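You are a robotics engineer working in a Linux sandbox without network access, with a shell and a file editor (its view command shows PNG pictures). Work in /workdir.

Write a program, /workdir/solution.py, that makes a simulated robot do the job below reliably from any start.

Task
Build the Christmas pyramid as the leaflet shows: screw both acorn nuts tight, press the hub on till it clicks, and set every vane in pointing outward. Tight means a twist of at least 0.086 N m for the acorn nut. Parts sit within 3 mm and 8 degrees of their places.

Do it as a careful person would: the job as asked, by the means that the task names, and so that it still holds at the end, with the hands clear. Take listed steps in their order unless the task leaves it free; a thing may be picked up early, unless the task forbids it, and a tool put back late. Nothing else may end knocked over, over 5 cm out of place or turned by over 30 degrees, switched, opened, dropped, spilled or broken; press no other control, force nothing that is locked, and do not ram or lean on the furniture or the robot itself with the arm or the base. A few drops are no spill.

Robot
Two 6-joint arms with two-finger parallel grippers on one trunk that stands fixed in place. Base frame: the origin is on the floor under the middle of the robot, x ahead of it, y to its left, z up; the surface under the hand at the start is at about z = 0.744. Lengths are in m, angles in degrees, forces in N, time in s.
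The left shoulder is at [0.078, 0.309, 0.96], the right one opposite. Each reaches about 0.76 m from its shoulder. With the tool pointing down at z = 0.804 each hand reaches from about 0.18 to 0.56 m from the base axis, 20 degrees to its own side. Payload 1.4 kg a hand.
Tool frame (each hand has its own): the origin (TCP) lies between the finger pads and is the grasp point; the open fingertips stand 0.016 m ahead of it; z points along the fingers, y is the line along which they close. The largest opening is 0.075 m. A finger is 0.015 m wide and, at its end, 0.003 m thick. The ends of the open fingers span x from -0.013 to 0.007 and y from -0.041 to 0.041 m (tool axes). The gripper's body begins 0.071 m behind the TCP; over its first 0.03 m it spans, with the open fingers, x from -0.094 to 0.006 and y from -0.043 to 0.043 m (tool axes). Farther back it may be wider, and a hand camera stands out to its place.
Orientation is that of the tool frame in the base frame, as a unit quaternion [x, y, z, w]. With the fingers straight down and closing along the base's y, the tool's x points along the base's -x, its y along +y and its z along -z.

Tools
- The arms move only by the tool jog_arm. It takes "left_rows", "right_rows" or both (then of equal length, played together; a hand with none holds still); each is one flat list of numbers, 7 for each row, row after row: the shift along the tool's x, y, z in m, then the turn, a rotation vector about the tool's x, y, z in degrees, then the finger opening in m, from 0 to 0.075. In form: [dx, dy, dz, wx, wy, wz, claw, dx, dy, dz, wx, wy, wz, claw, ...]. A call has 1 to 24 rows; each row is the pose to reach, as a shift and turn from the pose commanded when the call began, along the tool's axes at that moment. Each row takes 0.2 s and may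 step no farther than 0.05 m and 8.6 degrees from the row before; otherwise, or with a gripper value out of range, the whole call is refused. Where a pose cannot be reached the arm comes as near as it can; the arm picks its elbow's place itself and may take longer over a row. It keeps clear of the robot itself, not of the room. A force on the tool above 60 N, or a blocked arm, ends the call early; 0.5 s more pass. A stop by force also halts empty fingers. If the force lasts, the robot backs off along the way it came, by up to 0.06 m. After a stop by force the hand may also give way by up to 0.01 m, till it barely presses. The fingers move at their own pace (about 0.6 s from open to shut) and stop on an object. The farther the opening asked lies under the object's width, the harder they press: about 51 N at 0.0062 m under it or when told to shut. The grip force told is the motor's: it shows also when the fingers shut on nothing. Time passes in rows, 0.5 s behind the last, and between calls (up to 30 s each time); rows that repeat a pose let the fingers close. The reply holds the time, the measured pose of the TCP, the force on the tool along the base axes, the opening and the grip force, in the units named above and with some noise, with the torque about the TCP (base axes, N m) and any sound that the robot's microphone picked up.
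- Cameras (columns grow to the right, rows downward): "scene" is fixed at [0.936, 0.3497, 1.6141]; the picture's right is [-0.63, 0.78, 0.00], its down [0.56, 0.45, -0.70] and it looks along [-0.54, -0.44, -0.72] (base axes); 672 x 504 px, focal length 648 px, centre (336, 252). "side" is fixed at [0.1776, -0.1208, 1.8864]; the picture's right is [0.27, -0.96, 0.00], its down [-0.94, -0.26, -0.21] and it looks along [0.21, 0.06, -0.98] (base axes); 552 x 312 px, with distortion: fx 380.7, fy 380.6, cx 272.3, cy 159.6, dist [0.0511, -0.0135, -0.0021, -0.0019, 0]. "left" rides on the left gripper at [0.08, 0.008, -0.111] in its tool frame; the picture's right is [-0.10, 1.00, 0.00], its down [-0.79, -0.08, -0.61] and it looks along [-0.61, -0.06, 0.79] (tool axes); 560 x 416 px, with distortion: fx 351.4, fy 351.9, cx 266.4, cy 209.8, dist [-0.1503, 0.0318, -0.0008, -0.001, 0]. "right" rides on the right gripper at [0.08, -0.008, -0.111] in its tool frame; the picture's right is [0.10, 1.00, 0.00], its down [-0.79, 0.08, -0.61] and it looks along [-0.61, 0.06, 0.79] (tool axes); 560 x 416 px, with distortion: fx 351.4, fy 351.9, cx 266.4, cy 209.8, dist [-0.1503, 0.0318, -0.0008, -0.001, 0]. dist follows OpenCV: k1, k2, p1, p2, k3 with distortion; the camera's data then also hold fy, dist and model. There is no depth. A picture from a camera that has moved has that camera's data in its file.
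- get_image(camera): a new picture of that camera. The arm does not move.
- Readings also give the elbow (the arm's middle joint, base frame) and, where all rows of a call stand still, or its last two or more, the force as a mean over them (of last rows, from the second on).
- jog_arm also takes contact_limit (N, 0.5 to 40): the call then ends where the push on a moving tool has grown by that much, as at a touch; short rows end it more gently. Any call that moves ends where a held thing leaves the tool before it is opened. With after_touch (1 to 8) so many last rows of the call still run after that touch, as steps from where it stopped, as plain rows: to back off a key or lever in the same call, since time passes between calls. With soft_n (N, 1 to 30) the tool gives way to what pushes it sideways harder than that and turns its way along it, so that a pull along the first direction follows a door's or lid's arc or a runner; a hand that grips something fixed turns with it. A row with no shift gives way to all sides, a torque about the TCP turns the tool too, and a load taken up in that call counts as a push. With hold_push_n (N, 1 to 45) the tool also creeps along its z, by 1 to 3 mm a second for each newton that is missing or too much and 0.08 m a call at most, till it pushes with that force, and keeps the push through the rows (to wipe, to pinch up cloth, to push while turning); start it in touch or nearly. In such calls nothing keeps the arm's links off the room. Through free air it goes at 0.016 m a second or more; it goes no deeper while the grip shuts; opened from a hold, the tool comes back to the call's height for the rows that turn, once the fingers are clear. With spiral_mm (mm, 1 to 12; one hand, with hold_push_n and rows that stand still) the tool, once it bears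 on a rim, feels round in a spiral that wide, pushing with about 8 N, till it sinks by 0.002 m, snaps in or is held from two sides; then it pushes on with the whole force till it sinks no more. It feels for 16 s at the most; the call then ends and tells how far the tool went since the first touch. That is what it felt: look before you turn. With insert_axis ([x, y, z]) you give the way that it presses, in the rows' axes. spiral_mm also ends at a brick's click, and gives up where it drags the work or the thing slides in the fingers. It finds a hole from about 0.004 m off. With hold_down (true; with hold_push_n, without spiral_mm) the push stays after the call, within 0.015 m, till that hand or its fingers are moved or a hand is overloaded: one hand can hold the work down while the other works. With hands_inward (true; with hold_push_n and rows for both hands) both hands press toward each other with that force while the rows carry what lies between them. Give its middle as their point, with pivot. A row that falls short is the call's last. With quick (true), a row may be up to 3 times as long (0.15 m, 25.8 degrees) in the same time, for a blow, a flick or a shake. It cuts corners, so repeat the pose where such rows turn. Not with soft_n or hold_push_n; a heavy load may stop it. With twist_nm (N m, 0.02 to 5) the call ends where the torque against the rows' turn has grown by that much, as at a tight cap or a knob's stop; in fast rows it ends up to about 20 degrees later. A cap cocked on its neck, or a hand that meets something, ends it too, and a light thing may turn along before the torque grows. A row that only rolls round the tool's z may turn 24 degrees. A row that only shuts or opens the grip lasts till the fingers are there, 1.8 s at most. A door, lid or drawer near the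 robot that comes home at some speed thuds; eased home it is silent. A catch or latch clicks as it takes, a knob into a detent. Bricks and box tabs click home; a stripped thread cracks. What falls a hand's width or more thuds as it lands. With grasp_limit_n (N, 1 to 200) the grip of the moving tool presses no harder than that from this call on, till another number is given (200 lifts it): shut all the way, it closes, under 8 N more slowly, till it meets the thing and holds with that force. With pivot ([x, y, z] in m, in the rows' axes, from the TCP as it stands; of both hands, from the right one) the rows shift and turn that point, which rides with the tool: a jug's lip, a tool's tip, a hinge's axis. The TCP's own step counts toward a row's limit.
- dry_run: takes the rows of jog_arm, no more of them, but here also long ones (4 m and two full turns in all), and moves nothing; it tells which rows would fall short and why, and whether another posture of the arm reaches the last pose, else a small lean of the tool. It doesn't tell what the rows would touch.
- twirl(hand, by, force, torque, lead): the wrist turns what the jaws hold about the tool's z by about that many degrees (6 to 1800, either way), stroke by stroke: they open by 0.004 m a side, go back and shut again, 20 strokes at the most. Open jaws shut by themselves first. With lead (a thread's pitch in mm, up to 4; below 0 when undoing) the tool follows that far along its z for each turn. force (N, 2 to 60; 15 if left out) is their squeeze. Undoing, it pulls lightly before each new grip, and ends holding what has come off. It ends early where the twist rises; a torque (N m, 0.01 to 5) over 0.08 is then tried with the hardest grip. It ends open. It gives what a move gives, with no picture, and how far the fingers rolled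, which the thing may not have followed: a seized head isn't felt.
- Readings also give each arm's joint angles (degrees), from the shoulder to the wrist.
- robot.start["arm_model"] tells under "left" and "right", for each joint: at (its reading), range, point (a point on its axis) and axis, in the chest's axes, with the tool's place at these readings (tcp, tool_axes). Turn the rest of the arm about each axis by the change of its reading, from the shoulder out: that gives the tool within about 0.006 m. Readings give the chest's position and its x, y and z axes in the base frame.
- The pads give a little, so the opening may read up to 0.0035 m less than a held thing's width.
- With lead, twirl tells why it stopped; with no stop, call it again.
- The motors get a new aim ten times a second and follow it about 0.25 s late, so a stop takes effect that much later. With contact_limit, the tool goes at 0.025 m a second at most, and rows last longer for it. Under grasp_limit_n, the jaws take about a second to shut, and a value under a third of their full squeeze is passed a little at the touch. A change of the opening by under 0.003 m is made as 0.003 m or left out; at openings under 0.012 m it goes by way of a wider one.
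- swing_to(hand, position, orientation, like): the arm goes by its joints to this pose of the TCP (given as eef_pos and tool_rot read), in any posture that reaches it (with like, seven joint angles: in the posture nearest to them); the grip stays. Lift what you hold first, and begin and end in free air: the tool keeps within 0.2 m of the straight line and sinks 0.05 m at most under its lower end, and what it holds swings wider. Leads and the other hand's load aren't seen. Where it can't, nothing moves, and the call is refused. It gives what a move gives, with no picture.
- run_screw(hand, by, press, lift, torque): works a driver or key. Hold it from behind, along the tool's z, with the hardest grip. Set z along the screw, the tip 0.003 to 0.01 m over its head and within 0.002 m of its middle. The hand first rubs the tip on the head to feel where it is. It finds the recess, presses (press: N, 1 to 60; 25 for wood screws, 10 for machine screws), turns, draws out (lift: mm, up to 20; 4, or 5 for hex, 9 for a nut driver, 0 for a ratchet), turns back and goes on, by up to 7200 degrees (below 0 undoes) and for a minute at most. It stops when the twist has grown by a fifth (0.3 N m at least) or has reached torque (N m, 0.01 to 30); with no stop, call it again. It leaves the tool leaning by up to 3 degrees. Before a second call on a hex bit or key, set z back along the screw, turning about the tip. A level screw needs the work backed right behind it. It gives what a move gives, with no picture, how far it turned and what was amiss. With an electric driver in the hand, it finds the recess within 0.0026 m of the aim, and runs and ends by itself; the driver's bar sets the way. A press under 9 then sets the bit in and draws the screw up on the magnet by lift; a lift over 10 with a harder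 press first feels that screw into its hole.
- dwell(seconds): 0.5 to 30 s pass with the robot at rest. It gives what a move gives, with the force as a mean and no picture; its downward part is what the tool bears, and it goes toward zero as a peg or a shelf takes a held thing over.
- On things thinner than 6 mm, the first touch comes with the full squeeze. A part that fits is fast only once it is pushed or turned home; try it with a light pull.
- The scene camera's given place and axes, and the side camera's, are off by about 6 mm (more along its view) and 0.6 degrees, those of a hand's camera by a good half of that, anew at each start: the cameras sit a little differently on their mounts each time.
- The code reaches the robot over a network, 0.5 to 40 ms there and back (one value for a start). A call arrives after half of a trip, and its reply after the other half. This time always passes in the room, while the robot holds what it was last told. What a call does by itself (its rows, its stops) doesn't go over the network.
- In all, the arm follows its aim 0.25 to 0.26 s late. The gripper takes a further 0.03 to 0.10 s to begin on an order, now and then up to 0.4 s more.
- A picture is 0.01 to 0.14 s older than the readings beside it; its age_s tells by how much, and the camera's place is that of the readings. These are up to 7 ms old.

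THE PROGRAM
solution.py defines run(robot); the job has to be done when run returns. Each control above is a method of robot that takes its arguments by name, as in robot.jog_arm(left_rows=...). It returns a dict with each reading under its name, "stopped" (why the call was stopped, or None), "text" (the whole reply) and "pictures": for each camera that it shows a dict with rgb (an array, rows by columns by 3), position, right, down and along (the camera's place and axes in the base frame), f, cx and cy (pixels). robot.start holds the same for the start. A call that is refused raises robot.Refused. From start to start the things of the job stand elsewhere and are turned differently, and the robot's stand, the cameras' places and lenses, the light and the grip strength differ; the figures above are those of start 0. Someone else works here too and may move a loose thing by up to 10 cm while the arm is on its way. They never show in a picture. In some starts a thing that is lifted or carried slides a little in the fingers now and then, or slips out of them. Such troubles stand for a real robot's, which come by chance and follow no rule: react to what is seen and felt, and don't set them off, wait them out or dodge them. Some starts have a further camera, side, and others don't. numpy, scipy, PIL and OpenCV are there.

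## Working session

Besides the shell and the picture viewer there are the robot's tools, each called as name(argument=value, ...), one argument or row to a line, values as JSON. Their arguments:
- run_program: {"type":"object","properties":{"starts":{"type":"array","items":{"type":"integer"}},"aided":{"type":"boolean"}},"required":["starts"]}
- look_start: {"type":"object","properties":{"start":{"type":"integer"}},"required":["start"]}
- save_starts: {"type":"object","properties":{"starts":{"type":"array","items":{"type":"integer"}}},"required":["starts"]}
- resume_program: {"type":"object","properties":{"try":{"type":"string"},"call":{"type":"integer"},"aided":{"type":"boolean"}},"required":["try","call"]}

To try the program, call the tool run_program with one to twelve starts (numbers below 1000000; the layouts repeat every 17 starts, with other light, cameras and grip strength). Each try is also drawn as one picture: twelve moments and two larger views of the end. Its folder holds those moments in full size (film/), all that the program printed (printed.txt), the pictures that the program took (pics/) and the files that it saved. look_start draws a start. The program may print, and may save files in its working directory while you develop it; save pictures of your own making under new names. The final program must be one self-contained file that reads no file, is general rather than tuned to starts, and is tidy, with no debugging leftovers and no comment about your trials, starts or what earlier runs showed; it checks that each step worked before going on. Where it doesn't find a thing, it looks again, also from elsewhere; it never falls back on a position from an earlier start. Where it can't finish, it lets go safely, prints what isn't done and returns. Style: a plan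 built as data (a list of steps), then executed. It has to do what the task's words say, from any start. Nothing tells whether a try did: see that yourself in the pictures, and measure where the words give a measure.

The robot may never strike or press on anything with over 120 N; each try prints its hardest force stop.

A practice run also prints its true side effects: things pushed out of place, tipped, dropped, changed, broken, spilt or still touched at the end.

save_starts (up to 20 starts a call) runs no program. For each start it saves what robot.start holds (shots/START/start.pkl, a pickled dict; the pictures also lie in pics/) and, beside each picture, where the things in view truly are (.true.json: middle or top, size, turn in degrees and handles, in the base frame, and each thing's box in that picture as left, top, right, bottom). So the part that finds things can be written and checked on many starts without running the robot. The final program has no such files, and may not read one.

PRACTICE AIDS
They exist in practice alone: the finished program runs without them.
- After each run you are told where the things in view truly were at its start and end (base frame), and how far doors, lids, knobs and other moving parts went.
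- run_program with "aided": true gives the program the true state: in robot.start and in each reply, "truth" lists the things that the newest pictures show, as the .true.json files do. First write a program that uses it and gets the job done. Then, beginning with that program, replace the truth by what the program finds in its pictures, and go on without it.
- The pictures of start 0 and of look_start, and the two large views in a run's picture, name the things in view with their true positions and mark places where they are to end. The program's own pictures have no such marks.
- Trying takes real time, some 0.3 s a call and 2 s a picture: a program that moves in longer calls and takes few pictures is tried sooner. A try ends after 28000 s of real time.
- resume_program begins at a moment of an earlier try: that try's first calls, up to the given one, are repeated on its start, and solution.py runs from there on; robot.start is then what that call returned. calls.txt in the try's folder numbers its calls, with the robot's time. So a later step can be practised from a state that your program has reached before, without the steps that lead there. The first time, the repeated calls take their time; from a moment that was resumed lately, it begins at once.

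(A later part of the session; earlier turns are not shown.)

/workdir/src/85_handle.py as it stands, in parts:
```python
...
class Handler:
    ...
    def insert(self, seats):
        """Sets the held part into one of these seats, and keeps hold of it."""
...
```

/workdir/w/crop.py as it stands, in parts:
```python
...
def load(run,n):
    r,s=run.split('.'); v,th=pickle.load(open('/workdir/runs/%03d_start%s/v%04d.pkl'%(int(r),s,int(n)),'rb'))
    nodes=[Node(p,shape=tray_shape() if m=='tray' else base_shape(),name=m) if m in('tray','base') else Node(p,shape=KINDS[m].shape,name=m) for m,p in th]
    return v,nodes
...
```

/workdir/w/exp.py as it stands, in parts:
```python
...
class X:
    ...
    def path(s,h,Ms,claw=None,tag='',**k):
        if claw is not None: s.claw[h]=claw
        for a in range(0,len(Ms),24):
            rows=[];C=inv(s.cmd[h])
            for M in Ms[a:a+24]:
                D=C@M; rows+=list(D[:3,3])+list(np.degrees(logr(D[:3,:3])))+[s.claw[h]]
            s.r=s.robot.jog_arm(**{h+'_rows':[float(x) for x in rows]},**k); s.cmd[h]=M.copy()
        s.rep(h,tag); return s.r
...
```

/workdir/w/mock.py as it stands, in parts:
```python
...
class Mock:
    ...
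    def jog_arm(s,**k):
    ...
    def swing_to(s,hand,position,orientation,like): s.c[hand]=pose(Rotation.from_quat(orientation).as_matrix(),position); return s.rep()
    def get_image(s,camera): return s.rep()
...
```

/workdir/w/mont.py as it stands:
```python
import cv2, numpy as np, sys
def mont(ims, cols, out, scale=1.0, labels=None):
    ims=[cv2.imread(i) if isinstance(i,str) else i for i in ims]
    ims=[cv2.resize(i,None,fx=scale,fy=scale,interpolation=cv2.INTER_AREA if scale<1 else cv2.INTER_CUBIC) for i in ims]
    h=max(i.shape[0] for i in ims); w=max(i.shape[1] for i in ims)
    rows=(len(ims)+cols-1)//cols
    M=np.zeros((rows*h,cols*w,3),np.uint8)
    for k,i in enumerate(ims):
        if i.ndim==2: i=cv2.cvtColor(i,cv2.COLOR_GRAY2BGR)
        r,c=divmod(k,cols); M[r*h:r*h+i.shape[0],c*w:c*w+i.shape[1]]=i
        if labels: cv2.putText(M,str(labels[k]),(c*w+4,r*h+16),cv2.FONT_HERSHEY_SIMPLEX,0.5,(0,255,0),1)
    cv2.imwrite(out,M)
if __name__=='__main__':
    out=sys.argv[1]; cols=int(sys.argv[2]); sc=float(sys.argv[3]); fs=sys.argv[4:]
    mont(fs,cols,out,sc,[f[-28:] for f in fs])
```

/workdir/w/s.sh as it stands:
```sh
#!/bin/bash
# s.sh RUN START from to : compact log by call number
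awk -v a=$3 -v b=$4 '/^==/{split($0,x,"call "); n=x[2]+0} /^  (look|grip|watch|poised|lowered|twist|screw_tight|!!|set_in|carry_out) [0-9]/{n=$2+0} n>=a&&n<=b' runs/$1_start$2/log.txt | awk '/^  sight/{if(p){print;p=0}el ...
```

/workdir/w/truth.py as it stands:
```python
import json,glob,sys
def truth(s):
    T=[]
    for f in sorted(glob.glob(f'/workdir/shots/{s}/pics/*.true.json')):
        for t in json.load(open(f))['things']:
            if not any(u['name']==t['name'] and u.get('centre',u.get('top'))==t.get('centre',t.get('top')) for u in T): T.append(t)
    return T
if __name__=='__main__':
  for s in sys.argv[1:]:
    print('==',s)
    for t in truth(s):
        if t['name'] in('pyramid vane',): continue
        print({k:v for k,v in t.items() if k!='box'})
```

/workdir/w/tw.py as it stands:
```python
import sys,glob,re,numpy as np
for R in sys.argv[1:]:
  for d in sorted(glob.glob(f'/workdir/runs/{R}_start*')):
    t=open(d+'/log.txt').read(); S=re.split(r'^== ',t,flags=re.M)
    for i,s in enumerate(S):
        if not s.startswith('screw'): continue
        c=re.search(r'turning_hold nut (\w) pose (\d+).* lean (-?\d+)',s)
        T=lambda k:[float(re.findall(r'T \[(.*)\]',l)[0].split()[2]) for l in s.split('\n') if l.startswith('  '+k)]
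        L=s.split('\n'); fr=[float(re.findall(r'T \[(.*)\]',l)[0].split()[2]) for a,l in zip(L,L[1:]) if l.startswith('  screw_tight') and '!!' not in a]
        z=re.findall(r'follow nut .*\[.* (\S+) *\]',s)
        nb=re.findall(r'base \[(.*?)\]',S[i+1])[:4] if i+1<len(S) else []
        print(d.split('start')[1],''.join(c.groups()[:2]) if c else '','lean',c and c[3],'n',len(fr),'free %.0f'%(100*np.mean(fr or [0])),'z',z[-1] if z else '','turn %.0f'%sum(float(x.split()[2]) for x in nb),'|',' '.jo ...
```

```bash
cd /workdir && awk '/^==/{split($0,x,"call "); n=x[2]+0} /^  (look|grip|watch|poised|lowered|twist|screw_tight|!!|set_in|carry_out) [0-9]/{n=$2+0} n>=500&&n<=612' runs/049_start128/log.txt | sed -E 's/ +/ /g; s/\[ /[/g; s/ \]/]/g' | cut -c1-130 | tail -100
```

```text
 grip 500 [-0. 0.3 0.7 -0. -0. 0.1] w 22.0 g 9.2 F [0.2 -0.1 0.4] T [0.02 0. 0.]
 screw_tight 501 j6 73.3 w 22.0 g 8.7 F [0.5 0.7 0.6] T [0.01 0.05 0.08]
 look 504 r q 0.76 [-0. -0. 0.2 -0. -0. 0.] base [-0.3 -0.1 0.1] 
 follow nut [-0. -0. 0. -0. 0. 0.] [0.2 0.1 134.9]
 grip 506 [-0.9 0.1 0.5 -0.1 -0.1 0.1] w 22.0 g 10.8 F [0.4 0.3 -0.3] T [-0.01 0.02 0.04]
 screw_tight 507 j6 73.5 w 22.0 g 10.5 F [-2.7 -1.2 0.] T [0.03 0.03 0.04]
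 grip 511 [-1.2 -1.3 -0.1 0. 0.3 -0.2] w 22.0 g 11.1 F [0.1 0.1 0.6] T [0. 0. 0.]
 screw_tight 512 j6 73.6 w 22.0 g 11.3 F [-3.8 -1.4 0.3] T [-0.01 0. 0.05]
 grip 516 [-0.1 -0.1 3.7 -0. -0.1 0.1] w 22.0 g 10.7 F [-0.8 0. 0.2] T [0.03 -0.03 0.]
 !! 517 jog_arm ['stopped in row 10 (right hand): the torque grew by the amount asked; the commanded pose is now the measured one'
 screw_tight 517 j6 8.1 w 22.0 g 10.3 F [-0.4 0.1 -0.2] T [0.05 0. -0.01]
 look 521 r q 0.75 [-0. -0.2 0.1 0. 0. -0.1] base [0. 0.6 -0.1] 
 follow nut [0.2 -0. -0. 0. -0. -0.] [0.4 0.1 134.]
 grip 523 [-0.6 -0.6 0.3 0.1 0.1 -0.1] w 21.7 g 34.0 F [-0.4 -0.5 -0.9] T [0. -0.02 0.]
 twist 524 j6 -65.7 w 21.7 g 34.2 F [3.1 0. 3.3] T [0. 0.04 0.07]
 twist 525 j6 -63.9 w 21.7 g 33.5 F [1.3 0. 4.9] T [0.06 0.09 0.1]
 twist 526 j6 -61.8 w 21.7 g 33.9 F [-0.4 0.1 3.2] T [0.02 -0.03 0.11]
 twist 527 j6 -59.7 w 21.7 g 33.5 F [1.7 -0.1 5.4] T [0.06 0.05 0.12]
 twist 528 j6 -57.5 w 21.7 g 33.4 F [1.8 -1. 6.4] T [0.07 0.06 0.11]
 twist 529 j6 -55.2 w 21.7 g 32.9 F [2.6 -0.9 8.4] T [0.09 0.02 0.08]
 twist 530 j6 -53.5 w 21.7 g 33.0 F [1.1 -0.9 6.2] T [0.02 0.01 0.08]
 twist 531 j6 -51.4 w 21.7 g 32.2 F [1.8 -0.4 7.1] T [0.01 0.06 0.15]
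 twist 532 j6 -49.1 w 21.7 g 32.7 F [0.7 -0.7 7.7] T [0.04 0.03 0.15]
 twist 533 j6 -47.3 w 21.7 g 32.3 F [0.5 -1.1 8.7] T [0.12 0.04 0.13]
 twist 534 j6 -45.1 w 21.7 g 33.0 F [2.8 -0.3 9.8] T [0.04 0.03 0.17]
 twist 535 j6 -43.2 w 21.7 g 32.2 F [2. -0.1 9.9] T [0.07 0.04 0.17]
 twist 536 j6 -40.9 w 21.7 g 32.9 F [1.7 -0.5 10.7] T [0.04 0. 0.15]
 twist 537 j6 -38.9 w 21.7 g 32.6 F [0.9 -0.4 10.8] T [0.01 0.01 0.13]
 twist 538 j6 -37.0 w 21.7 g 32.7 F [0.5 -0.8 12.2] T [0.05 0.04 0.13]
 twist 539 j6 -34.7 w 21.7 g 32.5 F [1.4 -0.8 13.2] T [0.09 0.05 0.17]
 twist 540 j6 -32.9 w 21.7 g 32.8 F [2.3 -0.6 13.6] T [0.07 0. 0.16]
 twist 541 j6 -31.0 w 21.7 g 33.0 F [1. -0.6 13.1] T [0.04 0.01 0.14]
 twist 542 j6 -29.0 w 21.7 g 33.5 F [0.8 -0.7 14.4] T [0.08 0.02 0.16]
 twist 543 j6 -26.9 w 21.7 g 32.8 F [1.2 -1.5 13.3] T [0.01 0.03 0.17]
 twist 544 j6 -25.2 w 21.7 g 32.9 F [0.3 0.3 12.8] T [0.08 -0.01 0.17]
 twist 545 j6 -25.4 w 21.7 g 32.6 F [-0.7 -1.4 1.7] T [0.04 0.05 0.14]
== set in nut attempt 0 call 547 t 1201 wall 1797 cpu 92
 choose take nut L pose 0 grip 0 yaw 30 lean 46 cost 2.5
 look 552 l q 0.79 [2.4 0.3 1. 0.2 0. 0.] base [0.5 -0.5 0.2] 
 pick nut q 0.82 66 [-0.2 1.3 -0.1 -0. -0. -0.]
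 jaws 555 w 22.0 g 17.1 F [-3.3 -0.2 0.4] T [-0.02 0. -0.01]
 grip 555 [2.1 0.2 2.1 -0. -0.5 0.2] w 22.0 g 17.1 F [-3.3 -0.2 0.4] T [-0.02 0. -0.01]
 watch 559 2 angle 79 dist 309
 look 560 r q 0.77 [-2.8 0.6 -1.8 -0. 0.4 0.1] base [0.7 0.4 -0.1] 
 look 561 l q 0.81 [-2.2 1.1 -1. -0.1 0.1 0.1] base [-0.1 -0.9 -0.2] 
 follow pillar [0.2 0.3 -0.1 0.2 -0.1 0.] [0.2 74.3 5.9]
 sight nut q 0.80 72 [-0.7 -0.2 1.8 0.1 -1.3 -0.1] 0.84/22 0.76/50
 sight nut q 0.80 72 [-0.8 -0.3 2. 0.2 -1.6 -0.4] 0.85/22 0.76/50
 watch 564 2 angle 93 dist 309
 look 565 r q 0.78 [-0.2 -1.1 -0.4 0. -0.1 -0.1] base [-0. 0.5 0.1] 
 look 566 l q 0.81 [-0.6 0.6 -1.4 0.2 0.1 0.] base [0. -0.4 -0.1] 
 follow pillar [-0.2 -0.1 0.1 -0.1 0.2 0.] [0. 74.2 6.]
 sight nut q 0.87 74 [-0.1 -0.1 0.4 0. -0.2 0.] 0.85/24 0.86/50
 sight nut q 0.87 74 [-0.2 -0.1 0.4 -0. -0.1 0.1] 0.85/24 0.86/50
 poised 579 [-0.9 -0.1 -5.2 0.3 0.4 -0.1]
 lowered 582 True [-1.1 0.1 -2.5 -0. 0.3 -0.] w 21.7 g 16.9 F [0.4 0.3 3.3] T [0.01 0. 0.]
 look 583 r q 0.78 [-0.1 0.1 -0. -0. -0. 0.] base [0.1 0.4 -0.2] 
 look 584 l q 0.81 [1.5 -0.3 2.7 -0.3 -0.4 -0.1] base [-0.4 0.1 -0.] 
 follow pillar [-0. 0.1 -0.1 0.2 0. -0.] [-0. 74.3 5.8]
 sight nut q 0.84 68 [-0.3 0.2 0.3 -0.4 -0.8 0.2] 0.78/18 0.85/50
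 sight nut q 0.83 70 [-0.4 0.4 0.3 -0.6 -1.4 1.] 0.75/20 0.85/50
 sits [0.9 -0.5 0.5 -0.6 -1. 0.]
 wind 586 j6 -12.1 w 21.7 g 16.1 F [-2.2 1.3 -0.7] T [-0.03 -0.02 0.02]
 look 589 l q 0.83 [1.3 0.4 -2.1 0.3 0.1 0.2] base [-0.3 -0.1 0.1] 
 follow pillar [-0. -0.2 0.4 -0.6 -0.4 -0.] [-0. 74. 6.2]
 still_there nut q 0.86 70 [-0.2 0.5 0.4 -0.3 -0.9 0.]
== screw tight nut attempt 0 call 589 t 1276 wall 1963 cpu 96
 choose turning_hold nut R pose 8 grip 0 yaw 165 lean 42 cost 6.6
 look 593 r q 0.81 [3.2 0.9 1.8 -0.2 0. 0.2] base [-0.6 -0.5 -0.1] 
 follow nut [0.4 1.3 -0.1 -0. 0. -0.] [0.8 0.5 139.9]
 jaws 596 w 22.0 g 14.8 F [0.3 0. -0.5] T [-0.01 0.02 -0.02]
 grip 596 [-0.3 -0.4 0.7 -0.1 -0.1 0.3] w 22.0 g 14.8 F [0.3 0. -0.5] T [-0.01 0.02 -0.02]
 screw_tight 597 j6 69.6 w 22.0 g 15.1 F [-3.1 -2.1 -0.3] T [0.01 0.04 0.04]
 look 600 r q 0.75 [0.2 -0.1 0.3 0.2 -0.3 -0.1] base [-0.9 -1.2 -1.] 
 follow nut [-1. -0.2 -0.3 0. -0. 0.] [-0.2 0.3 139.3]
 grip 602 [-1.7 -0. -1.3 -0. 0.6 0.] w 22.0 g 15.1 F [-1.7 0.1 0.2] T [-0.01 0. 0.01]
 screw_tight 603 j6 71.0 w 22.0 g 15.4 F [-2.1 -2. 0.6] T [0.06 -0.05 0.06]
 grip 607 [-0.9 0.9 0.6 -0.1 0. 0.3] w 22.0 g 11.8 F [-0.4 0. 0.2] T [0.02 0.01 0.]
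 screw_tight 608 j6 70.8 w 22.0 g 11.2 F [-3.5 -2.9 -0.2] T [0.05 0. 0.02]
 grip 612 [-0.6 0.4 0.4 0. -0.1 0.1] w 22.0 g 9.0 F [-0.2 0.5 0.4] T [0. 0.02 0.03]
```

View /workdir/runs/049_start128/film.png

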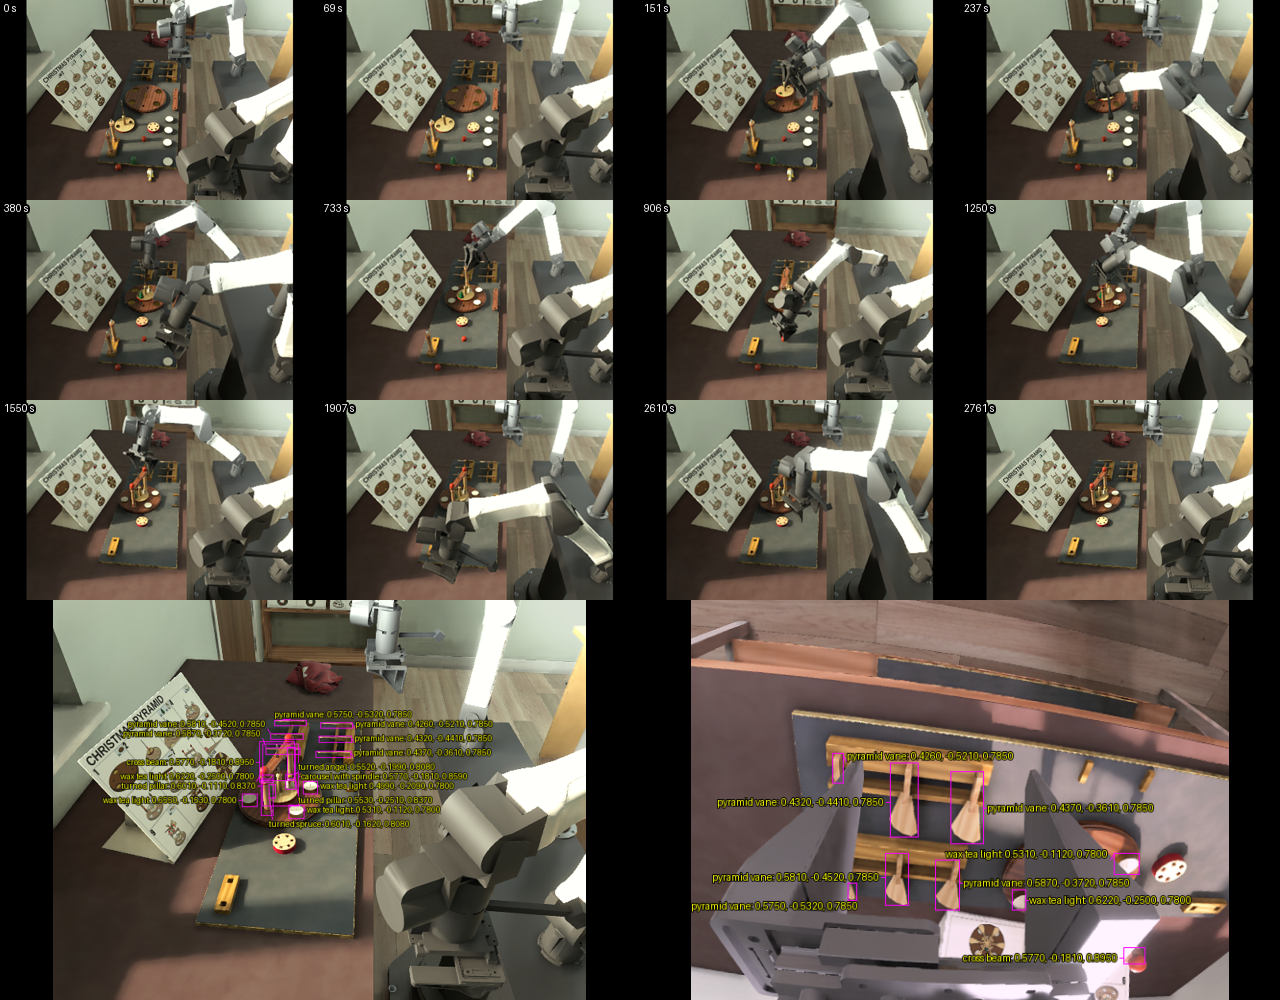

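```bash
cd /workdir && awk '/^==/{split($0,x,"call "); n=x[2]+0} /^  (look|grip|watch|poised|lowered|twist|screw_tight|!!|set_in|carry_out) [0-9]/{n=$2+0} n>=636&&n<=735' runs/049_start128/log.txt | sed -E 's/ +/ /g; s/\[ /[/g; s/ \]/]/g' | cut -c1-130 | tail -100; python w/tw.py 049 045 2>&1 | tail -42
```

```text
 grip 639 [-1. 0.6 -0.7 0.1 0. 0.2] w 22.0 g 10.4 F [1.2 0.9 0.1] T [0.03 0.04 0.]
 screw_tight 640 j6 71.3 w 22.0 g 10.2 F [-2.2 -1.4 0.2] T [0.04 0. 0.05]
 grip 644 [0.3 -0. 2.9 -0. -0.1 0.] w 22.0 g 12.5 F [0.2 0.5 -0.9] T [0. -0.01 0.]
 screw_tight 645 j6 71.6 w 22.0 g 12.5 F [-1.2 -1.2 -0.3] T [-0.02 0.01 0.01]
 look 648 r q 0.69 [-0.3 0.5 0.2 0.1 0. 0.1] base [-0.1 -0.4 1.] 
 follow nut [1.4 -0.1 -0. -0. 0. 0.] [0.5 0.3 136.6]
 grip 650 [-0.6 1.1 -0.3 -0.1 0.3 -0.1] w 22.0 g 10.0 F [-0.2 -0.5 0.1] T [0.02 0.02 -0.01]
 screw_tight 651 j6 70.3 w 22.0 g 10.0 F [-2.3 -1.8 -0.3] T [0.02 0.01 0.03]
 grip 655 [-0.8 -0. -0.6 0. 0.3 -0.] w 22.0 g 9.8 F [-0.6 1.1 -0.6] T [0.01 -0.01 0.]
 screw_tight 656 j6 70.2 w 22.0 g 10.9 F [-3.2 -2.4 -0.4] T [-0.01 -0.03 0.01]
 grip 660 [-0.9 -0.5 0.5 -0.1 0.1 0.2] w 22.0 g 8.5 F [-0.1 0.6 0.5] T [0.01 0.02 -0.03]
 screw_tight 661 j6 70.2 w 22.0 g 8.4 F [-2. -2.1 1.2] T [0. -0.03 0.06]
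 look 664 r q 0.68 [0.9 -0.3 -0.3 0.1 -0.1 -0.1] base [-0.1 -1.6 0.3] 
 follow nut [0.3 0.4 0. -0. -0. 0.] [0.8 0.7 135.6]
 grip 666 [0.5 -0.6 -0.2 0. 0.1 0.] w 22.0 g 15.8 F [0.1 -0.4 -0.1] T [-0.01 -0.01 -0.02]
 screw_tight 667 j6 70.0 w 22.0 g 15.5 F [-2.7 -2.4 0.] T [0. 0.02 0.03]
 grip 671 [-0.7 -0.2 0.4 -0. 0. 0.1] w 22.0 g 11.0 F [0.3 0.8 0.] T [0.02 0.04 0.02]
 screw_tight 672 j6 69.8 w 22.0 g 10.9 F [-2. -2.1 0.1] T [0.05 0.01 0.05]
 grip 676 [0.3 -0.5 0. -0.1 0.1 -0.] w 22.0 g 10.0 F [0. 0.2 0.4] T [0.02 0.01 0.01]
 screw_tight 677 j6 69.5 w 22.0 g 9.8 F [-2.6 -2.8 0.] T [0.09 0. 0.05]
 look 680 r q 0.72 [0.4 -0.1 -0.1 0. -0. 0.] base [-0. -1. -0.1] 
 follow nut [-0.2 0.4 0.1 -0. -0. 0.] [0.5 1.1 134.8]
 grip 682 [0. 0.1 0.8 0.1 -0.1 0.] w 21.7 g 15.5 F [-0.4 0. 0.] T [-0.01 0.02 -0.04]
 screw_tight 683 j6 69.8 w 21.7 g 15.9 F [-1.6 -2. -0.3] T [0.02 0. 0.06]
 grip 687 [-0.9 -0.4 0.5 -0.1 0.2 -0.] w 22.4 g 8.5 F [-2.2 -1.1 0.3] T [-0.01 -0.04 -0.02]
 !! 688 jog_arm ['stopped in row 15 (right hand): the torque grew by the amount asked; the commanded pose is now the measured one'
 screw_tight 688 j6 56.6 w 22.0 g 15.4 F [1.4 1.2 1.9] T [0.02 0.01 0.01]
 look 692 r q 0.62 [-1.4 1.1 0.8 -0.1 0.2 0.1] base [18. 8.7 -5.6] 
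 follow nut [1. -1.2 0.2 0. -0. 0.] [1.6 -0. 134.3]
screw tight nut: the nut is not between the fingers
== set in nut attempt 1 call 696 t 1537 wall 2581 cpu 102
 inspect nut [25. 78. 141.] tilt 0
 look 699 r q 0.74 [-0.7 -0.2 -2. -0.2 0.3 0.3] base [11.7 5. -8.2] 
 look 702 r q 0.76 [-1.8 1.1 -0.8 -0.2 0.4 -0.1] base [0.3 -0.3 -0.2] 
 look 707 l q 0.83 [-1. -2.1 1. -0.1 0.1 -0.2] base [0. -0.1 0.] 
 look 709 l q 0.83 [-0.8 0.1 -0.4 0. 0.1 -0.2] base [0.2 0. 0.] 
 look 711 l q 0.86 [0. 0.4 -0. -0.1 -0. 0.1] base [0. 0. 0.] 
 look 715 r q 0.71 [-0.2 -1.3 0.2 0.3 -0.5 -0.2] base [0.3 0.1 0.3] 
 look 720 l q 0.82 [-0.2 0.7 0.8 0. -0.2 -0.] base [0.1 -0.1 0.1] 
 look 722 l q 0.81 [0. -0.2 -1.4 0.1 0.2 0.2] base [0.1 -0.2 0.] 
 look 724 l q 0.83 [0.1 -0.2 0.2 0. -0. -0.2] base [0. -0. -0.1] 
 look 726 l q 0.76 [0.7 -0.9 0.4 -0.2 -0.1 -0.] base [-0. -0.1 -0.] 
 look 728 l q 0.83 [-1.1 0.6 -0.5 0.1 0.2 0.] base [0.1 -0. 0.1] 
 look 731 r q 0.75 [-0.2 0.1 0. 0. -0. 0.] base [-0.1 0.9 -0.] 
 look 733 r q 0.74 [1.4 0.8 0.6 -0. -0.2 0.1] base [-0.1 0.1 -0.1] 
 look 735 r q 0.75 [-0.4 -0.5 -1.6 -0.1 0.1 -0.2] base [0.3 -0.1 0.] 
111 R9 lean 28 n 15 free 5 z 134.2 turn -1 | 9 15 11 12 14 20 18 8 8
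111 R8 lean 35 n 17 free 4 z 134.6 turn -0 | 4 3 4 1 4 3 4 3 0 2 2 7 5 4 3 5 4 4 2 5 4 4 3 6 134
112 R9 lean 42 n 15 free 1 z 134.6 turn 0 | 8 10 11 5 15 14 9 6 4 11 7 11 11 12 19 14 13 11 10 17 18 14 19 8 24
112 L10 lean 28 n 13 free 4 z 135.5 turn 0 | 10 11 11 16 17 20 4 7
113 L13 lean 7 n 10 free 3 z 134.1 turn 0 | 8 12 12 10 18 17 25 6 8
113 R13 lean 7 n 10 free 4 z 134.1 turn 0 | 10 10 11 12 15 16 16 19 -2 9
115 R9 lean 28 n 13 free 3 z 135.1 turn 1 | 5 8 12 26 30 17 6
115 R13 lean 7 n 10 free 3 z 134. turn 1 | 9 12 9 18 15 14 16 19 24 9 10
116 R13 lean 7 n 10 free 2 z 134.4 turn 0 | 11 8 10 14 17 14 19 8 8
116 R13 lean 0 n 10 free 4 z 134.1 turn -0 | 6 11 8 6 11 10 6 9 8 16 13 15 17 17 21 7 16
128 R9 lean 28 n 15 free 4 z 134. turn 0 | 7 10 11 12 11 8 8 15 15 13 17 17 15 13 13 17 16 14 16 17 17 14 22
128 R8 lean 42 n 17 free 4 z 134.3 turn -8 |  0
100 L9 lean 42 n 15 free 2 z 134.2 turn 0 | 9 10 11 12 11 17 15 18 8
100 R10 lean 42 n 13 free 2 z 134.3 turn 0 | 7 5 7 7 9 7 6 5 5 9 10 13 19 14 18 15
101 L13 lean 7 n 10 free 3 z 134.2 turn -0 | 11 12 11 13 18 15 16 20 8
101 R13 lean 7 n 10 free 3 z 134.3 turn -0 | 3 5 4 7 6 4 3 7 9 7 10 8 11 14 10 12 10 15 14 22 20
102 R13 lean 0 n 10 free 3 z 134.3 turn 3 | 8 11 14 15 12 11 14 16 10 19 9 11 16 15 13 7 19 12 11 12 11 11 10 12 67
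102 R9 lean 42 n 16 free 4 z 134.1 turn 16 | 4 5 3 3 2 2 3 2 1 6 2 6 6 8 3 4 8 3 3 6 11 6 7 2 39
103 R9 lean 35 n 16 free 3 z 134.6 turn -0 | 5 10 11 11 9 11 17 15 17 19 10
103 R13 lean 7 n 10 free 3 z 134.4 turn -0 | 3 7 5 7 7 13 14 10 10 16 15 19 12
104 L13 lean 7 n 10 free 3 z 134.4 turn 0 | 8 11 11 12 17 17 17 7
104 R9 lean 50 n 15 free 2 z 134.1 turn 0 | 3 9 12 14 13 9 8 15 27 9
105 L13 lean 7 n 10 free 4 z 134.1 turn -0 | 12 5 9 15 16 13 15 17 17 19 10
105 R13 lean 7 n 10 free 3 z 134. turn -11 | 5 8 10 12 9 15 17 13 11 14 19 14 13 23 14
106 R10 lean 35 n 13 free 4 z 134.3 turn -0 | 9 11 10 8 11 9 12 15 15 16 7 17 16 16 20 15
106 R8 lean 35 n 17 free 3 z 134.3 turn 0 | 2 4 2 5 4 5 3 3 2 2 4 3 3 1 5 3 1 5 7 6 1 3 5 5 29
107 L13 lean 7 n 10 free 4 z 134.3 turn -1 | 7 10 11 14 12 17 18 17 8
107 R13 lean 7 n 10 free 4 z 134.1 turn -1 | 6 3 8 10 11 12 13 16 12 15 15 17 15 22 14
108 L9 lean 58 n 14 free 4 z 135.5 turn -2 | 0 5 5 5 3 -1 5 -2 1 4 1 3 2 3 6 0 4 2 6 5 8 4 3 5 26
108 L9 lean 54 n 2 free 4 z 138.7 turn 0 | 9 10 8 4 13 9 10 7 11 13 9 13 11 15 15 16 2 -1 0 3 3 0 6 1 30
108 R8 lean 42 n 17 free 4 z 133.9 turn 0 | 4 7 10 8 8 8 8 13 15 16 12 17 10 17 14 15 20 16 18
109 R13 lean 7 n 10 free 2 z 134.2 turn -1 | -1 4 -1 6 5 5 3 1 1 3 7 1 3 2 3 4 5 2 -1 2 2 9 6 3 40
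109 R13 lean 7 n 10 free 3 z 134. turn -0 | 7 10 9 9 11 14 12 17 23 9
110 L8 lean 62 n 17 free 3 z 134.1 turn -1 | 0 -1 2 2 3 3 2 5 2 2 4 0 7 7 1 2 1 3 -1 2 4 1 1 4 56
110 R10 lean 42 n 13 free 3 z 134. turn -0 | 5 3 6 5 6 10 0 11 9 16 16 14 17 16 14 14 16 26 18
111 R9 lean 28 n 15 free 3 z 134.3 turn 0 | -2 -1 6 2 -2 2 5 5 2 3 3 2 2 0 3 4 2 5 3 1 7 3 0 5 32
111 R9 lean 42 n 12 free 4 z 135. turn -1 | 3 4 0 8 4 -1 1 5 2 1 3 5 5 6 3 5 5 5 0 1 1 2 -1 3 29
```

```bash
cd /workdir && sed -n '686,698p' runs/049_start128/calls.txt | cut -c1-420; grep -n "!! 6[89]" runs/049_start128/log.txt | cut -c1-400
```

```text
686 1515.9 s jog_arm
687 1517.9 s jog_arm
688 1523.7 s jog_arm
689 1524.9 s jog_arm
690 1525.6 s swing_to
691 1529.0 s jog_arm
692 1529.0 s get_image
693 1532.2 s jog_arm
694 1534.1 s jog_arm
695 1535.3 s jog_arm
696 1537.0 s jog_arm
697 1542.4 s jog_arm
698 1543.6 s jog_arm
489:  !! 688 jog_arm ['stopped in row 15 (right hand): the torque grew by the amount asked; the commanded pose is now the measured one']
```

```bash
cd /workdir/w && cat ov.py | head -20; ls ../runs/049_start128 | head -60 | tr '\n' ' '; python ov.py 49.128 3 520 680 692 699
```

```text
import sys,glob,cv2,numpy as np
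d=sorted(glob.glob('/workdir/runs/%03d_start%s'%(int(sys.argv[1].split('.')[0]),sys.argv[1].split('.')[1] if '.' in sys.argv[1] else '*')))[0]
cols=int(sys.argv[2]); W=int(sys.argv[3]); ims=[]
for n in sys.argv[4:]:
    n,*c=n.split(':')
    for f in sorted(glob.glob(d+'/o%04d*.jpg'%int(n))):
        im=cv2.imread(f)
        if c: x,y,r=map(int,c); im=im[max(y-r*3//4,0):y+r*3//4,max(x-r,0):x+r]
        im=cv2.resize(im,(W,W*3//4),interpolation=cv2.INTER_AREA if im.shape[1]>W else cv2.INTER_CUBIC); cv2.putText(im,f[len(d)+2:-4],(4,16),0,.55,(0,255,255),2); ims.append(im)
while len(ims)%cols: ims.append(ims[0]*0)
cv2.imwrite('/workdir/w/a.png',np.vstack([np.hstack(ims[k:k+cols]) for k in range(0,len(ims),cols)]))
calls.txt ck_1036.pkl ck_1073.pkl ck_1110.pkl ck_1147.pkl ck_1184.pkl ck_1221.pkl ck_155.pkl ck_190.pkl ck_220.pkl ck_25.pkl ck_251.pkl ck_283.pkl ck_308.pkl ck_336.pkl ck_359.pkl ck_367.pkl ck_400.pkl ck_430.pkl ck_547.pkl ck_589.pkl ck_696.pkl ck_73.pkl ck_776.pkl ck_813.pkl ck_850.pkl ck_887.pkl ck_924.pkl ck_962.pkl ck_99.pkl ck_999.pkl film film.png log.txt o0010.jpg o0012.jpg o0014.jpg o0016.jpg o0018.jpg o0030.jpg o0032.jpg o0034.jpg o0036.jpg o0039.jpg o0041.jpg o0045.jpg o0053.jpg o0054.jpg o0068.jpg o0069.jpg o0072.jpg o0073.jpg o0078.jpg o0086.jpg o0087.jpg o0094.jpg o0095.jpg o0098.jpg o0099.jpg o0103.jpg 
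```

View /workdir/w/a.png

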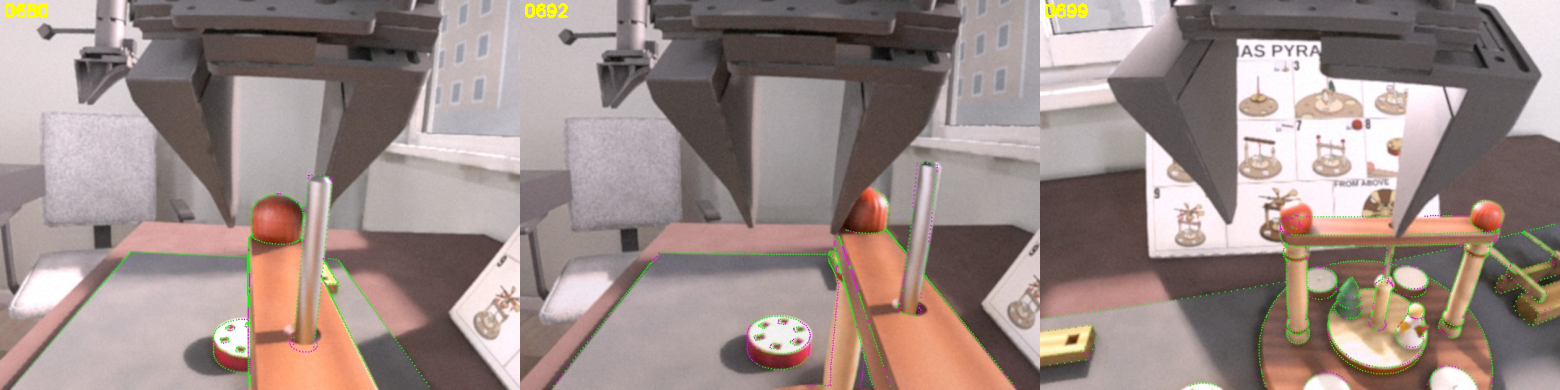

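```bash
cd /workdir && cat > solution.py <<'E'
import sys; sys.path.insert(0,'/workdir/w')
from harness import *
def run(robot):
    def show(tag,r):
        print(tag,r['t'],r['right_eef_pos'],r['right_tool_rot'],r['right_joint angles'],r['right_gripper_width'],r['right_ft_force'],r['right_wrist_torque'],r.get('stopped'))
        cv2.imwrite('p_%s.png'%tag,robot.get_image(camera='right')['pictures']['right']['rgb'][...,::-1])
    r=robot.start; show('a',r)
    r=robot.jog_arm(right_rows=[0,0,0,0,0,0,.0354]*3); show('b',r)
    r=robot.swing_to(hand='right',position=list(r['right_eef_pos']),orientation=list(r['right_tool_rot']),like=list(r['right_joint angles'])); show('c',r)
E
```

```text
(no output)
```

resume_program(
  try="049_start128",
  call=688,
)

```text
start 128: the program ran to its end; ended at 1526 s after 5 calls; force stops 0; side effects: none; picture: runs/050_start128/film.png
truly, at the start (base frame, m): carousel with spindle middle [0.633, 0.006, 0.838], turned -64.0 degrees; turned angel middle [0.501, 0.255, 0.757], turned -174.0 degrees; turned spruce middle [0.569, 0.206, 0.784], turned 94.0 degrees; turned pillar middle [0.66, 0.104, 0.833], turned -94.0 degrees; turned pillar middle [0.664, 0.164, 0.833], turned -94.0 degrees; cross beam middle [0.39, -0.178, 0.773], turned -94.0 degrees; pyramid vane middle [0.587, -0.372, 0.785], turned -4.0 degrees; pyramid vane middle [0.581, -0.452, 0.785], turned -4.0 degrees; pyramid vane middle [0.575, -0.532, 0.785], turned -4.0 degrees; pyramid vane middle [0.437, -0.361, 0.785], turned -4.0 degrees; pyramid vane middle [0.432, -0.441, 0.785], turned -4.0 degrees; pyramid vane middle [0.426, -0.521, 0.785], turned -4.0 degrees; wax tea light middle [0.425, -0.03, 0.768], turned -94.0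 degrees; wax tea light middle [0.43, 0.04, 0.768], turned -94.0 degrees; wax tea light middle [0.435, 0.11, 0.768], turned -94.0 degrees; wax tea light middle [0.433, 0.204, 0.768], turned 79.0 degrees
truly, at the end (base frame, m): carousel with spindle middle [0.55, -0.189, 0.859], turned -40.0 degrees; turned angel middle [0.53, -0.213, 0.808], turned 63.0 degrees; turned spruce middle [0.57, -0.166, 0.808], turned 104.0 degrees; turned pillar middle [0.543, -0.263, 0.837], turned -99.0 degrees; turned pillar middle [0.557, -0.116, 0.837], turned -99.0 degrees; cross beam middle [0.55, -0.189, 0.895], turned 84.0 degrees; pyramid vane middle [0.587, -0.372, 0.785], turned -4.0 degrees; pyramid vane middle [0.581, -0.452, 0.785], turned -4.0 degrees; pyramid vane middle [0.575, -0.532, 0.785], turned -4.0 degrees; pyramid vane middle [0.437, -0.361, 0.785], turned -4.0 degrees; pyramid vane middle [0.432, -0.441, 0.785], turned -4.0 degrees; pyramid vane middle [0.426, -0.521, 0.785], turned -4.0 degrees; wax tea light middle [0.609, -0.247, 0.78], turned 142.0 degrees; wax tea light middle [0.619, -0.145, 0.78], turned -140.0 degrees; wax tea light middle [0.48, -0.234, 0.78], turned -123.0 degrees; wax tea light middle [0.489, -0.133, 0.78], turned 82.0 degrees
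a 1523.7 [0.5449, -0.0993, 0.927] [0.285, 0.877, -0.066, 0.382] [30.3, 37.9, 0.0, 72.4, 41.4, 127.3, 56.6] 0.022 [2.0, 2.0, 1.7] [0.01, -0.02, -0.01] stopped in row 15 (right hand): the torque grew by the amount asked; the commanded pose is now the measured one
b 1525.1 [0.5443, -0.0995, 0.9266] [0.285, 0.878, -0.066, 0.38] [30.3, 37.9, 0.0, 72.4, 41.6, 127.2, 56.7] 0.035 [0.7, 1.0, 0.5] [-0.02, 0.0, -0.02] None
c 1525.9 [0.5441, -0.0994, 0.9265] [0.285, 0.878, -0.066, 0.38] [30.3, 37.9, 0.0, 72.4, 41.6, 127.2, 56.6] 0.035 [-0.2, -0.1, 0.0] [0.01, 0.02, -0.01] None
```

```bash
cd /workdir && cat > solution.py <<'E'
import sys; sys.path.insert(0,'/workdir/w')
from harness import *
def run(robot):
    def show(tag,r):
        print(tag,r['t'],r['right_eef_pos'],r['right_tool_rot'],r['right_joint angles'],r['right_gripper_width'],r['right_ft_force'],r['right_wrist_torque'],r.get('stopped'))
        cv2.imwrite('p_%s.png'%tag,robot.get_image(camera='right')['pictures']['right']['rgb'][...,::-1])
    r=robot.start; show('a',r)
E
ls runs/049_start128/pics | grep -n "" | sed -n '/_right.json/p' | tail -3; python - <<'E'
import json,glob
for f in sorted(glob.glob('/workdir/runs/049_start128/pics/*_right.json')):
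    d=json.load(open(f)); n=f.split('/')[-1]
    if 100<int(n.split('_')[0])<150: print(n,d['position'],d['along'])
E
```

```text
685:987_right.json
687:989_right.json
689:991_right.json
111_right.json [0.4992, -0.4123, 0.9925] [0.2995, 0.8436, -0.4456]
120_right.json [0.4992, -0.4122, 0.9925] [0.2996, 0.8436, -0.4456]
125_right.json [0.4992, -0.4122, 0.9925] [0.2996, 0.8436, -0.4456]
```

View /workdir/runs/050_start128/p_c.png

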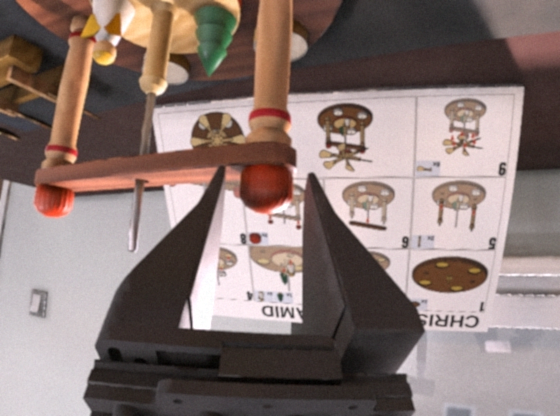

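resume_program(
  try="049_start128",
  call=691,
)

```text
start 128: the program ran to its end; ended at 1529 s after 1 calls; force stops 0; side effects: py beam is still touched; picture: runs/051_start128/film.png
truly, at the start (base frame, m): carousel with spindle middle [0.633, 0.006, 0.838], turned -64.0 degrees; turned angel middle [0.501, 0.255, 0.757], turned -174.0 degrees; turned spruce middle [0.569, 0.206, 0.784], turned 94.0 degrees; turned pillar middle [0.66, 0.104, 0.833], turned -94.0 degrees; turned pillar middle [0.664, 0.164, 0.833], turned -94.0 degrees; cross beam middle [0.39, -0.178, 0.773], turned -94.0 degrees; pyramid vane middle [0.587, -0.372, 0.785], turned -4.0 degrees; pyramid vane middle [0.581, -0.452, 0.785], turned -4.0 degrees; pyramid vane middle [0.575, -0.532, 0.785], turned -4.0 degrees; pyramid vane middle [0.437, -0.361, 0.785], turned -4.0 degrees; pyramid vane middle [0.432, -0.441, 0.785], turned -4.0 degrees; pyramid vane middle [0.426, -0.521, 0.785], turned -4.0 degrees; wax tea light middle [0.425, -0.03, 0.768], turned -94.0 degrees; wax tea light middle [0.43, 0.04, 0.768], turned -94.0 degrees; wax tea light middle [0.435, 0.11, 0.768], turned -94.0 degrees; wax tea light middle [0.433, 0.204, 0.768], turned 79.0 degrees
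truly, at the end (base frame, m): carousel with spindle middle [0.561, -0.185, 0.86], turned -45.0 degrees; turned angel middle [0.537, -0.206, 0.809], turned 58.0 degrees; turned spruce middle [0.581, -0.163, 0.808], turned 99.0 degrees; turned pillar middle [0.549, -0.258, 0.837], turned -103.0 degrees; turned pillar middle [0.574, -0.112, 0.837], turned -103.0 degrees; cross beam middle [0.564, -0.185, 0.895], turned 80.0 degrees; pyramid vane middle [0.587, -0.372, 0.785], turned -4.0 degrees; pyramid vane middle [0.581, -0.452, 0.785], turned -4.0 degrees; pyramid vane middle [0.575, -0.532, 0.785], turned -4.0 degrees; pyramid vane middle [0.437, -0.361, 0.785], turned -4.0 degrees; pyramid vane middle [0.432, -0.441, 0.785], turned -4.0 degrees; pyramid vane middle [0.426, -0.521, 0.785], turned -4.0 degrees; wax tea light middle [0.613, -0.246, 0.78], turned 138.0 degrees; wax tea light middle [0.631, -0.145, 0.78], turned -144.0 degrees; wax tea light middle [0.485, -0.224, 0.78], turned -127.0 degrees; wax tea light middle [0.502, -0.123, 0.78], turned 77.0 degrees
a 1529.0 [0.5423, -0.1174, 0.9216] [-0.577, 0.73, 0.211, 0.3] [13.0, 39.2, 0.0, 70.0, 46.1, 53.6, -55.5] 0.035 [-3.1, 0.8, -0.8] [0.0, -0.02, -0.01] None
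```

```bash
cd /workdir && X='look' W=110 bash w/s.sh 049 112 350 440 | head -70; cd w; python ov.py 49.112 4 400 $(grep -B1 "^  pick nut" ../runs/049_start112/log.txt | awk '/look/{print $2}' | head -8)
```

```text
 lowered 350 True [0 0 -0.9 0 0 0] w 24.6
 sight beam q 0.79 406 [0.1 0 -0.3 0.2 0.3 -0.2] 0.83/155 0.70/251
 sits [-0.2 0.7 -0.1 0.2 0.1 0.2]
 still_there beam q 0.80 454 [-0.3 0.3 0 0.1 0.1 0] 0.86/195 0.73/259
== set in nut attempt 0 call 356 t 727
 choose take nut L pose 0 grip 0 yaw 0 lean -180 cost inf
 choose take nut L pose 1 grip 0 yaw 0 lean -140 cost 0.8
 choose stopover nut L pose 9 grip 0 yaw 0 lean -116 cost 7.7
 pick nut q 0.75 60 [0.5 0.1 0.1 0.4 0 1.7]
 jaws 364 w 22.0
 grip 364 [1.2 0.1 1.8 0.2 -0.3 0.1] w 22.0
 put_down [89. 308. 26.] [-0.02 -0.98 -0.19]
 sight nut q 0.86 36 [-1. -0.6 1.1 -0.5 -0.8 2.1]
 inspect nut [89. 308. 26.] tilt 101
 examine 0.72 nut [90 307. 26.] tilt 101
 choose take nut L pose 1 grip 0 yaw 180 lean 76 cost 2.9
 pick nut q 0.76 103 [0.1 0.3 0 1.1 -0.1 0.1]
 jaws 382 w 31.5
set in nut: the nut is not between the fingers
== set in nut attempt 1 call 384 t 801
 inspect nut [90 307. 26.] tilt 102
 examine 0.71 nut [90 307. 25.] tilt 101
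 choose take nut L pose 1 grip 0 yaw 0 lean -62 cost 3.2
 pick nut q 0.84 62 [0.1 -0.4 0 -0.2 0.1 -0.3]
 jaws 393 w 31.7
set in nut: the nut is not between the fingers
== set in nut attempt 2 call 395 t 826
 inspect nut [90 306. 25.] tilt 101
 examine 0.70 nut [90 306. 26.] tilt 101
 choose take nut L pose 1 grip 0 yaw 0 lean -54 cost 3.4
 pick nut q 0.83 63 [0.3 -0.5 -0.1 -0.1 0 -0.1]
 jaws 405 w 31.5
set in nut: the nut is not between the fingers
== set in nut attempt 3 call 407 t 854
 inspect nut [90 306. 26.] tilt 101
 examine 0.71 nut [90 306. 26.] tilt 101
 choose take nut L pose 1 grip 0 yaw 180 lean 92 cost 3.6
 pick nut q 0.76 107 [0.1 0.5 0 -0.2 0 0.3]
 jaws 418 w 22.0
 grip 418 [-1. 0.2 -0.5 0 0 0] w 22.0
 watch 422 2 angle 75 dist 310
 follow pillar [-0.2 0.1 0.1 0 0.2 0] [-0.2 -73.9 6.1]
 sight nut q 0.77 96 [0.7 -1. 0.7 -0.1 -1.2 -3.8] 0.81/4 0.75/92
 poised 427 [-0.3 0.6 2.2 0 -0.1 0]
 lowered 429 True [-0.6 1. 0.6 -0.6 -0.4 0] w 22.0
 follow pillar [0.2 0.1 0 0 -0.3 0] [0 -73.8 6.1]
 sight nut q 0.69 61 [-1. 0.2 1.6 0 -2.4 1.3] 0.69/61
 sits [0.7 0.2 0.9 0.2 -1.2 0]
 wind 433 j6 -1.5 w 22.0
 follow pillar [-0.1 -0.1 -0.6 -1.1 -0.3 0] [-0.1 -74. 5.5]
 still_there nut q 0.77 47 [-0.5 -0.2 -0.1 1.5 -0.4 0]
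== screw tight nut attempt 0 call 436 t 921
 choose turning_hold nut R pose 9 grip 0 yaw 330 lean 42 cost 6.3
 follow nut [1.5 0.4 -0.1 0 0 0] [0 -0.2 139.8]
 jaws 443 w 22.0
```

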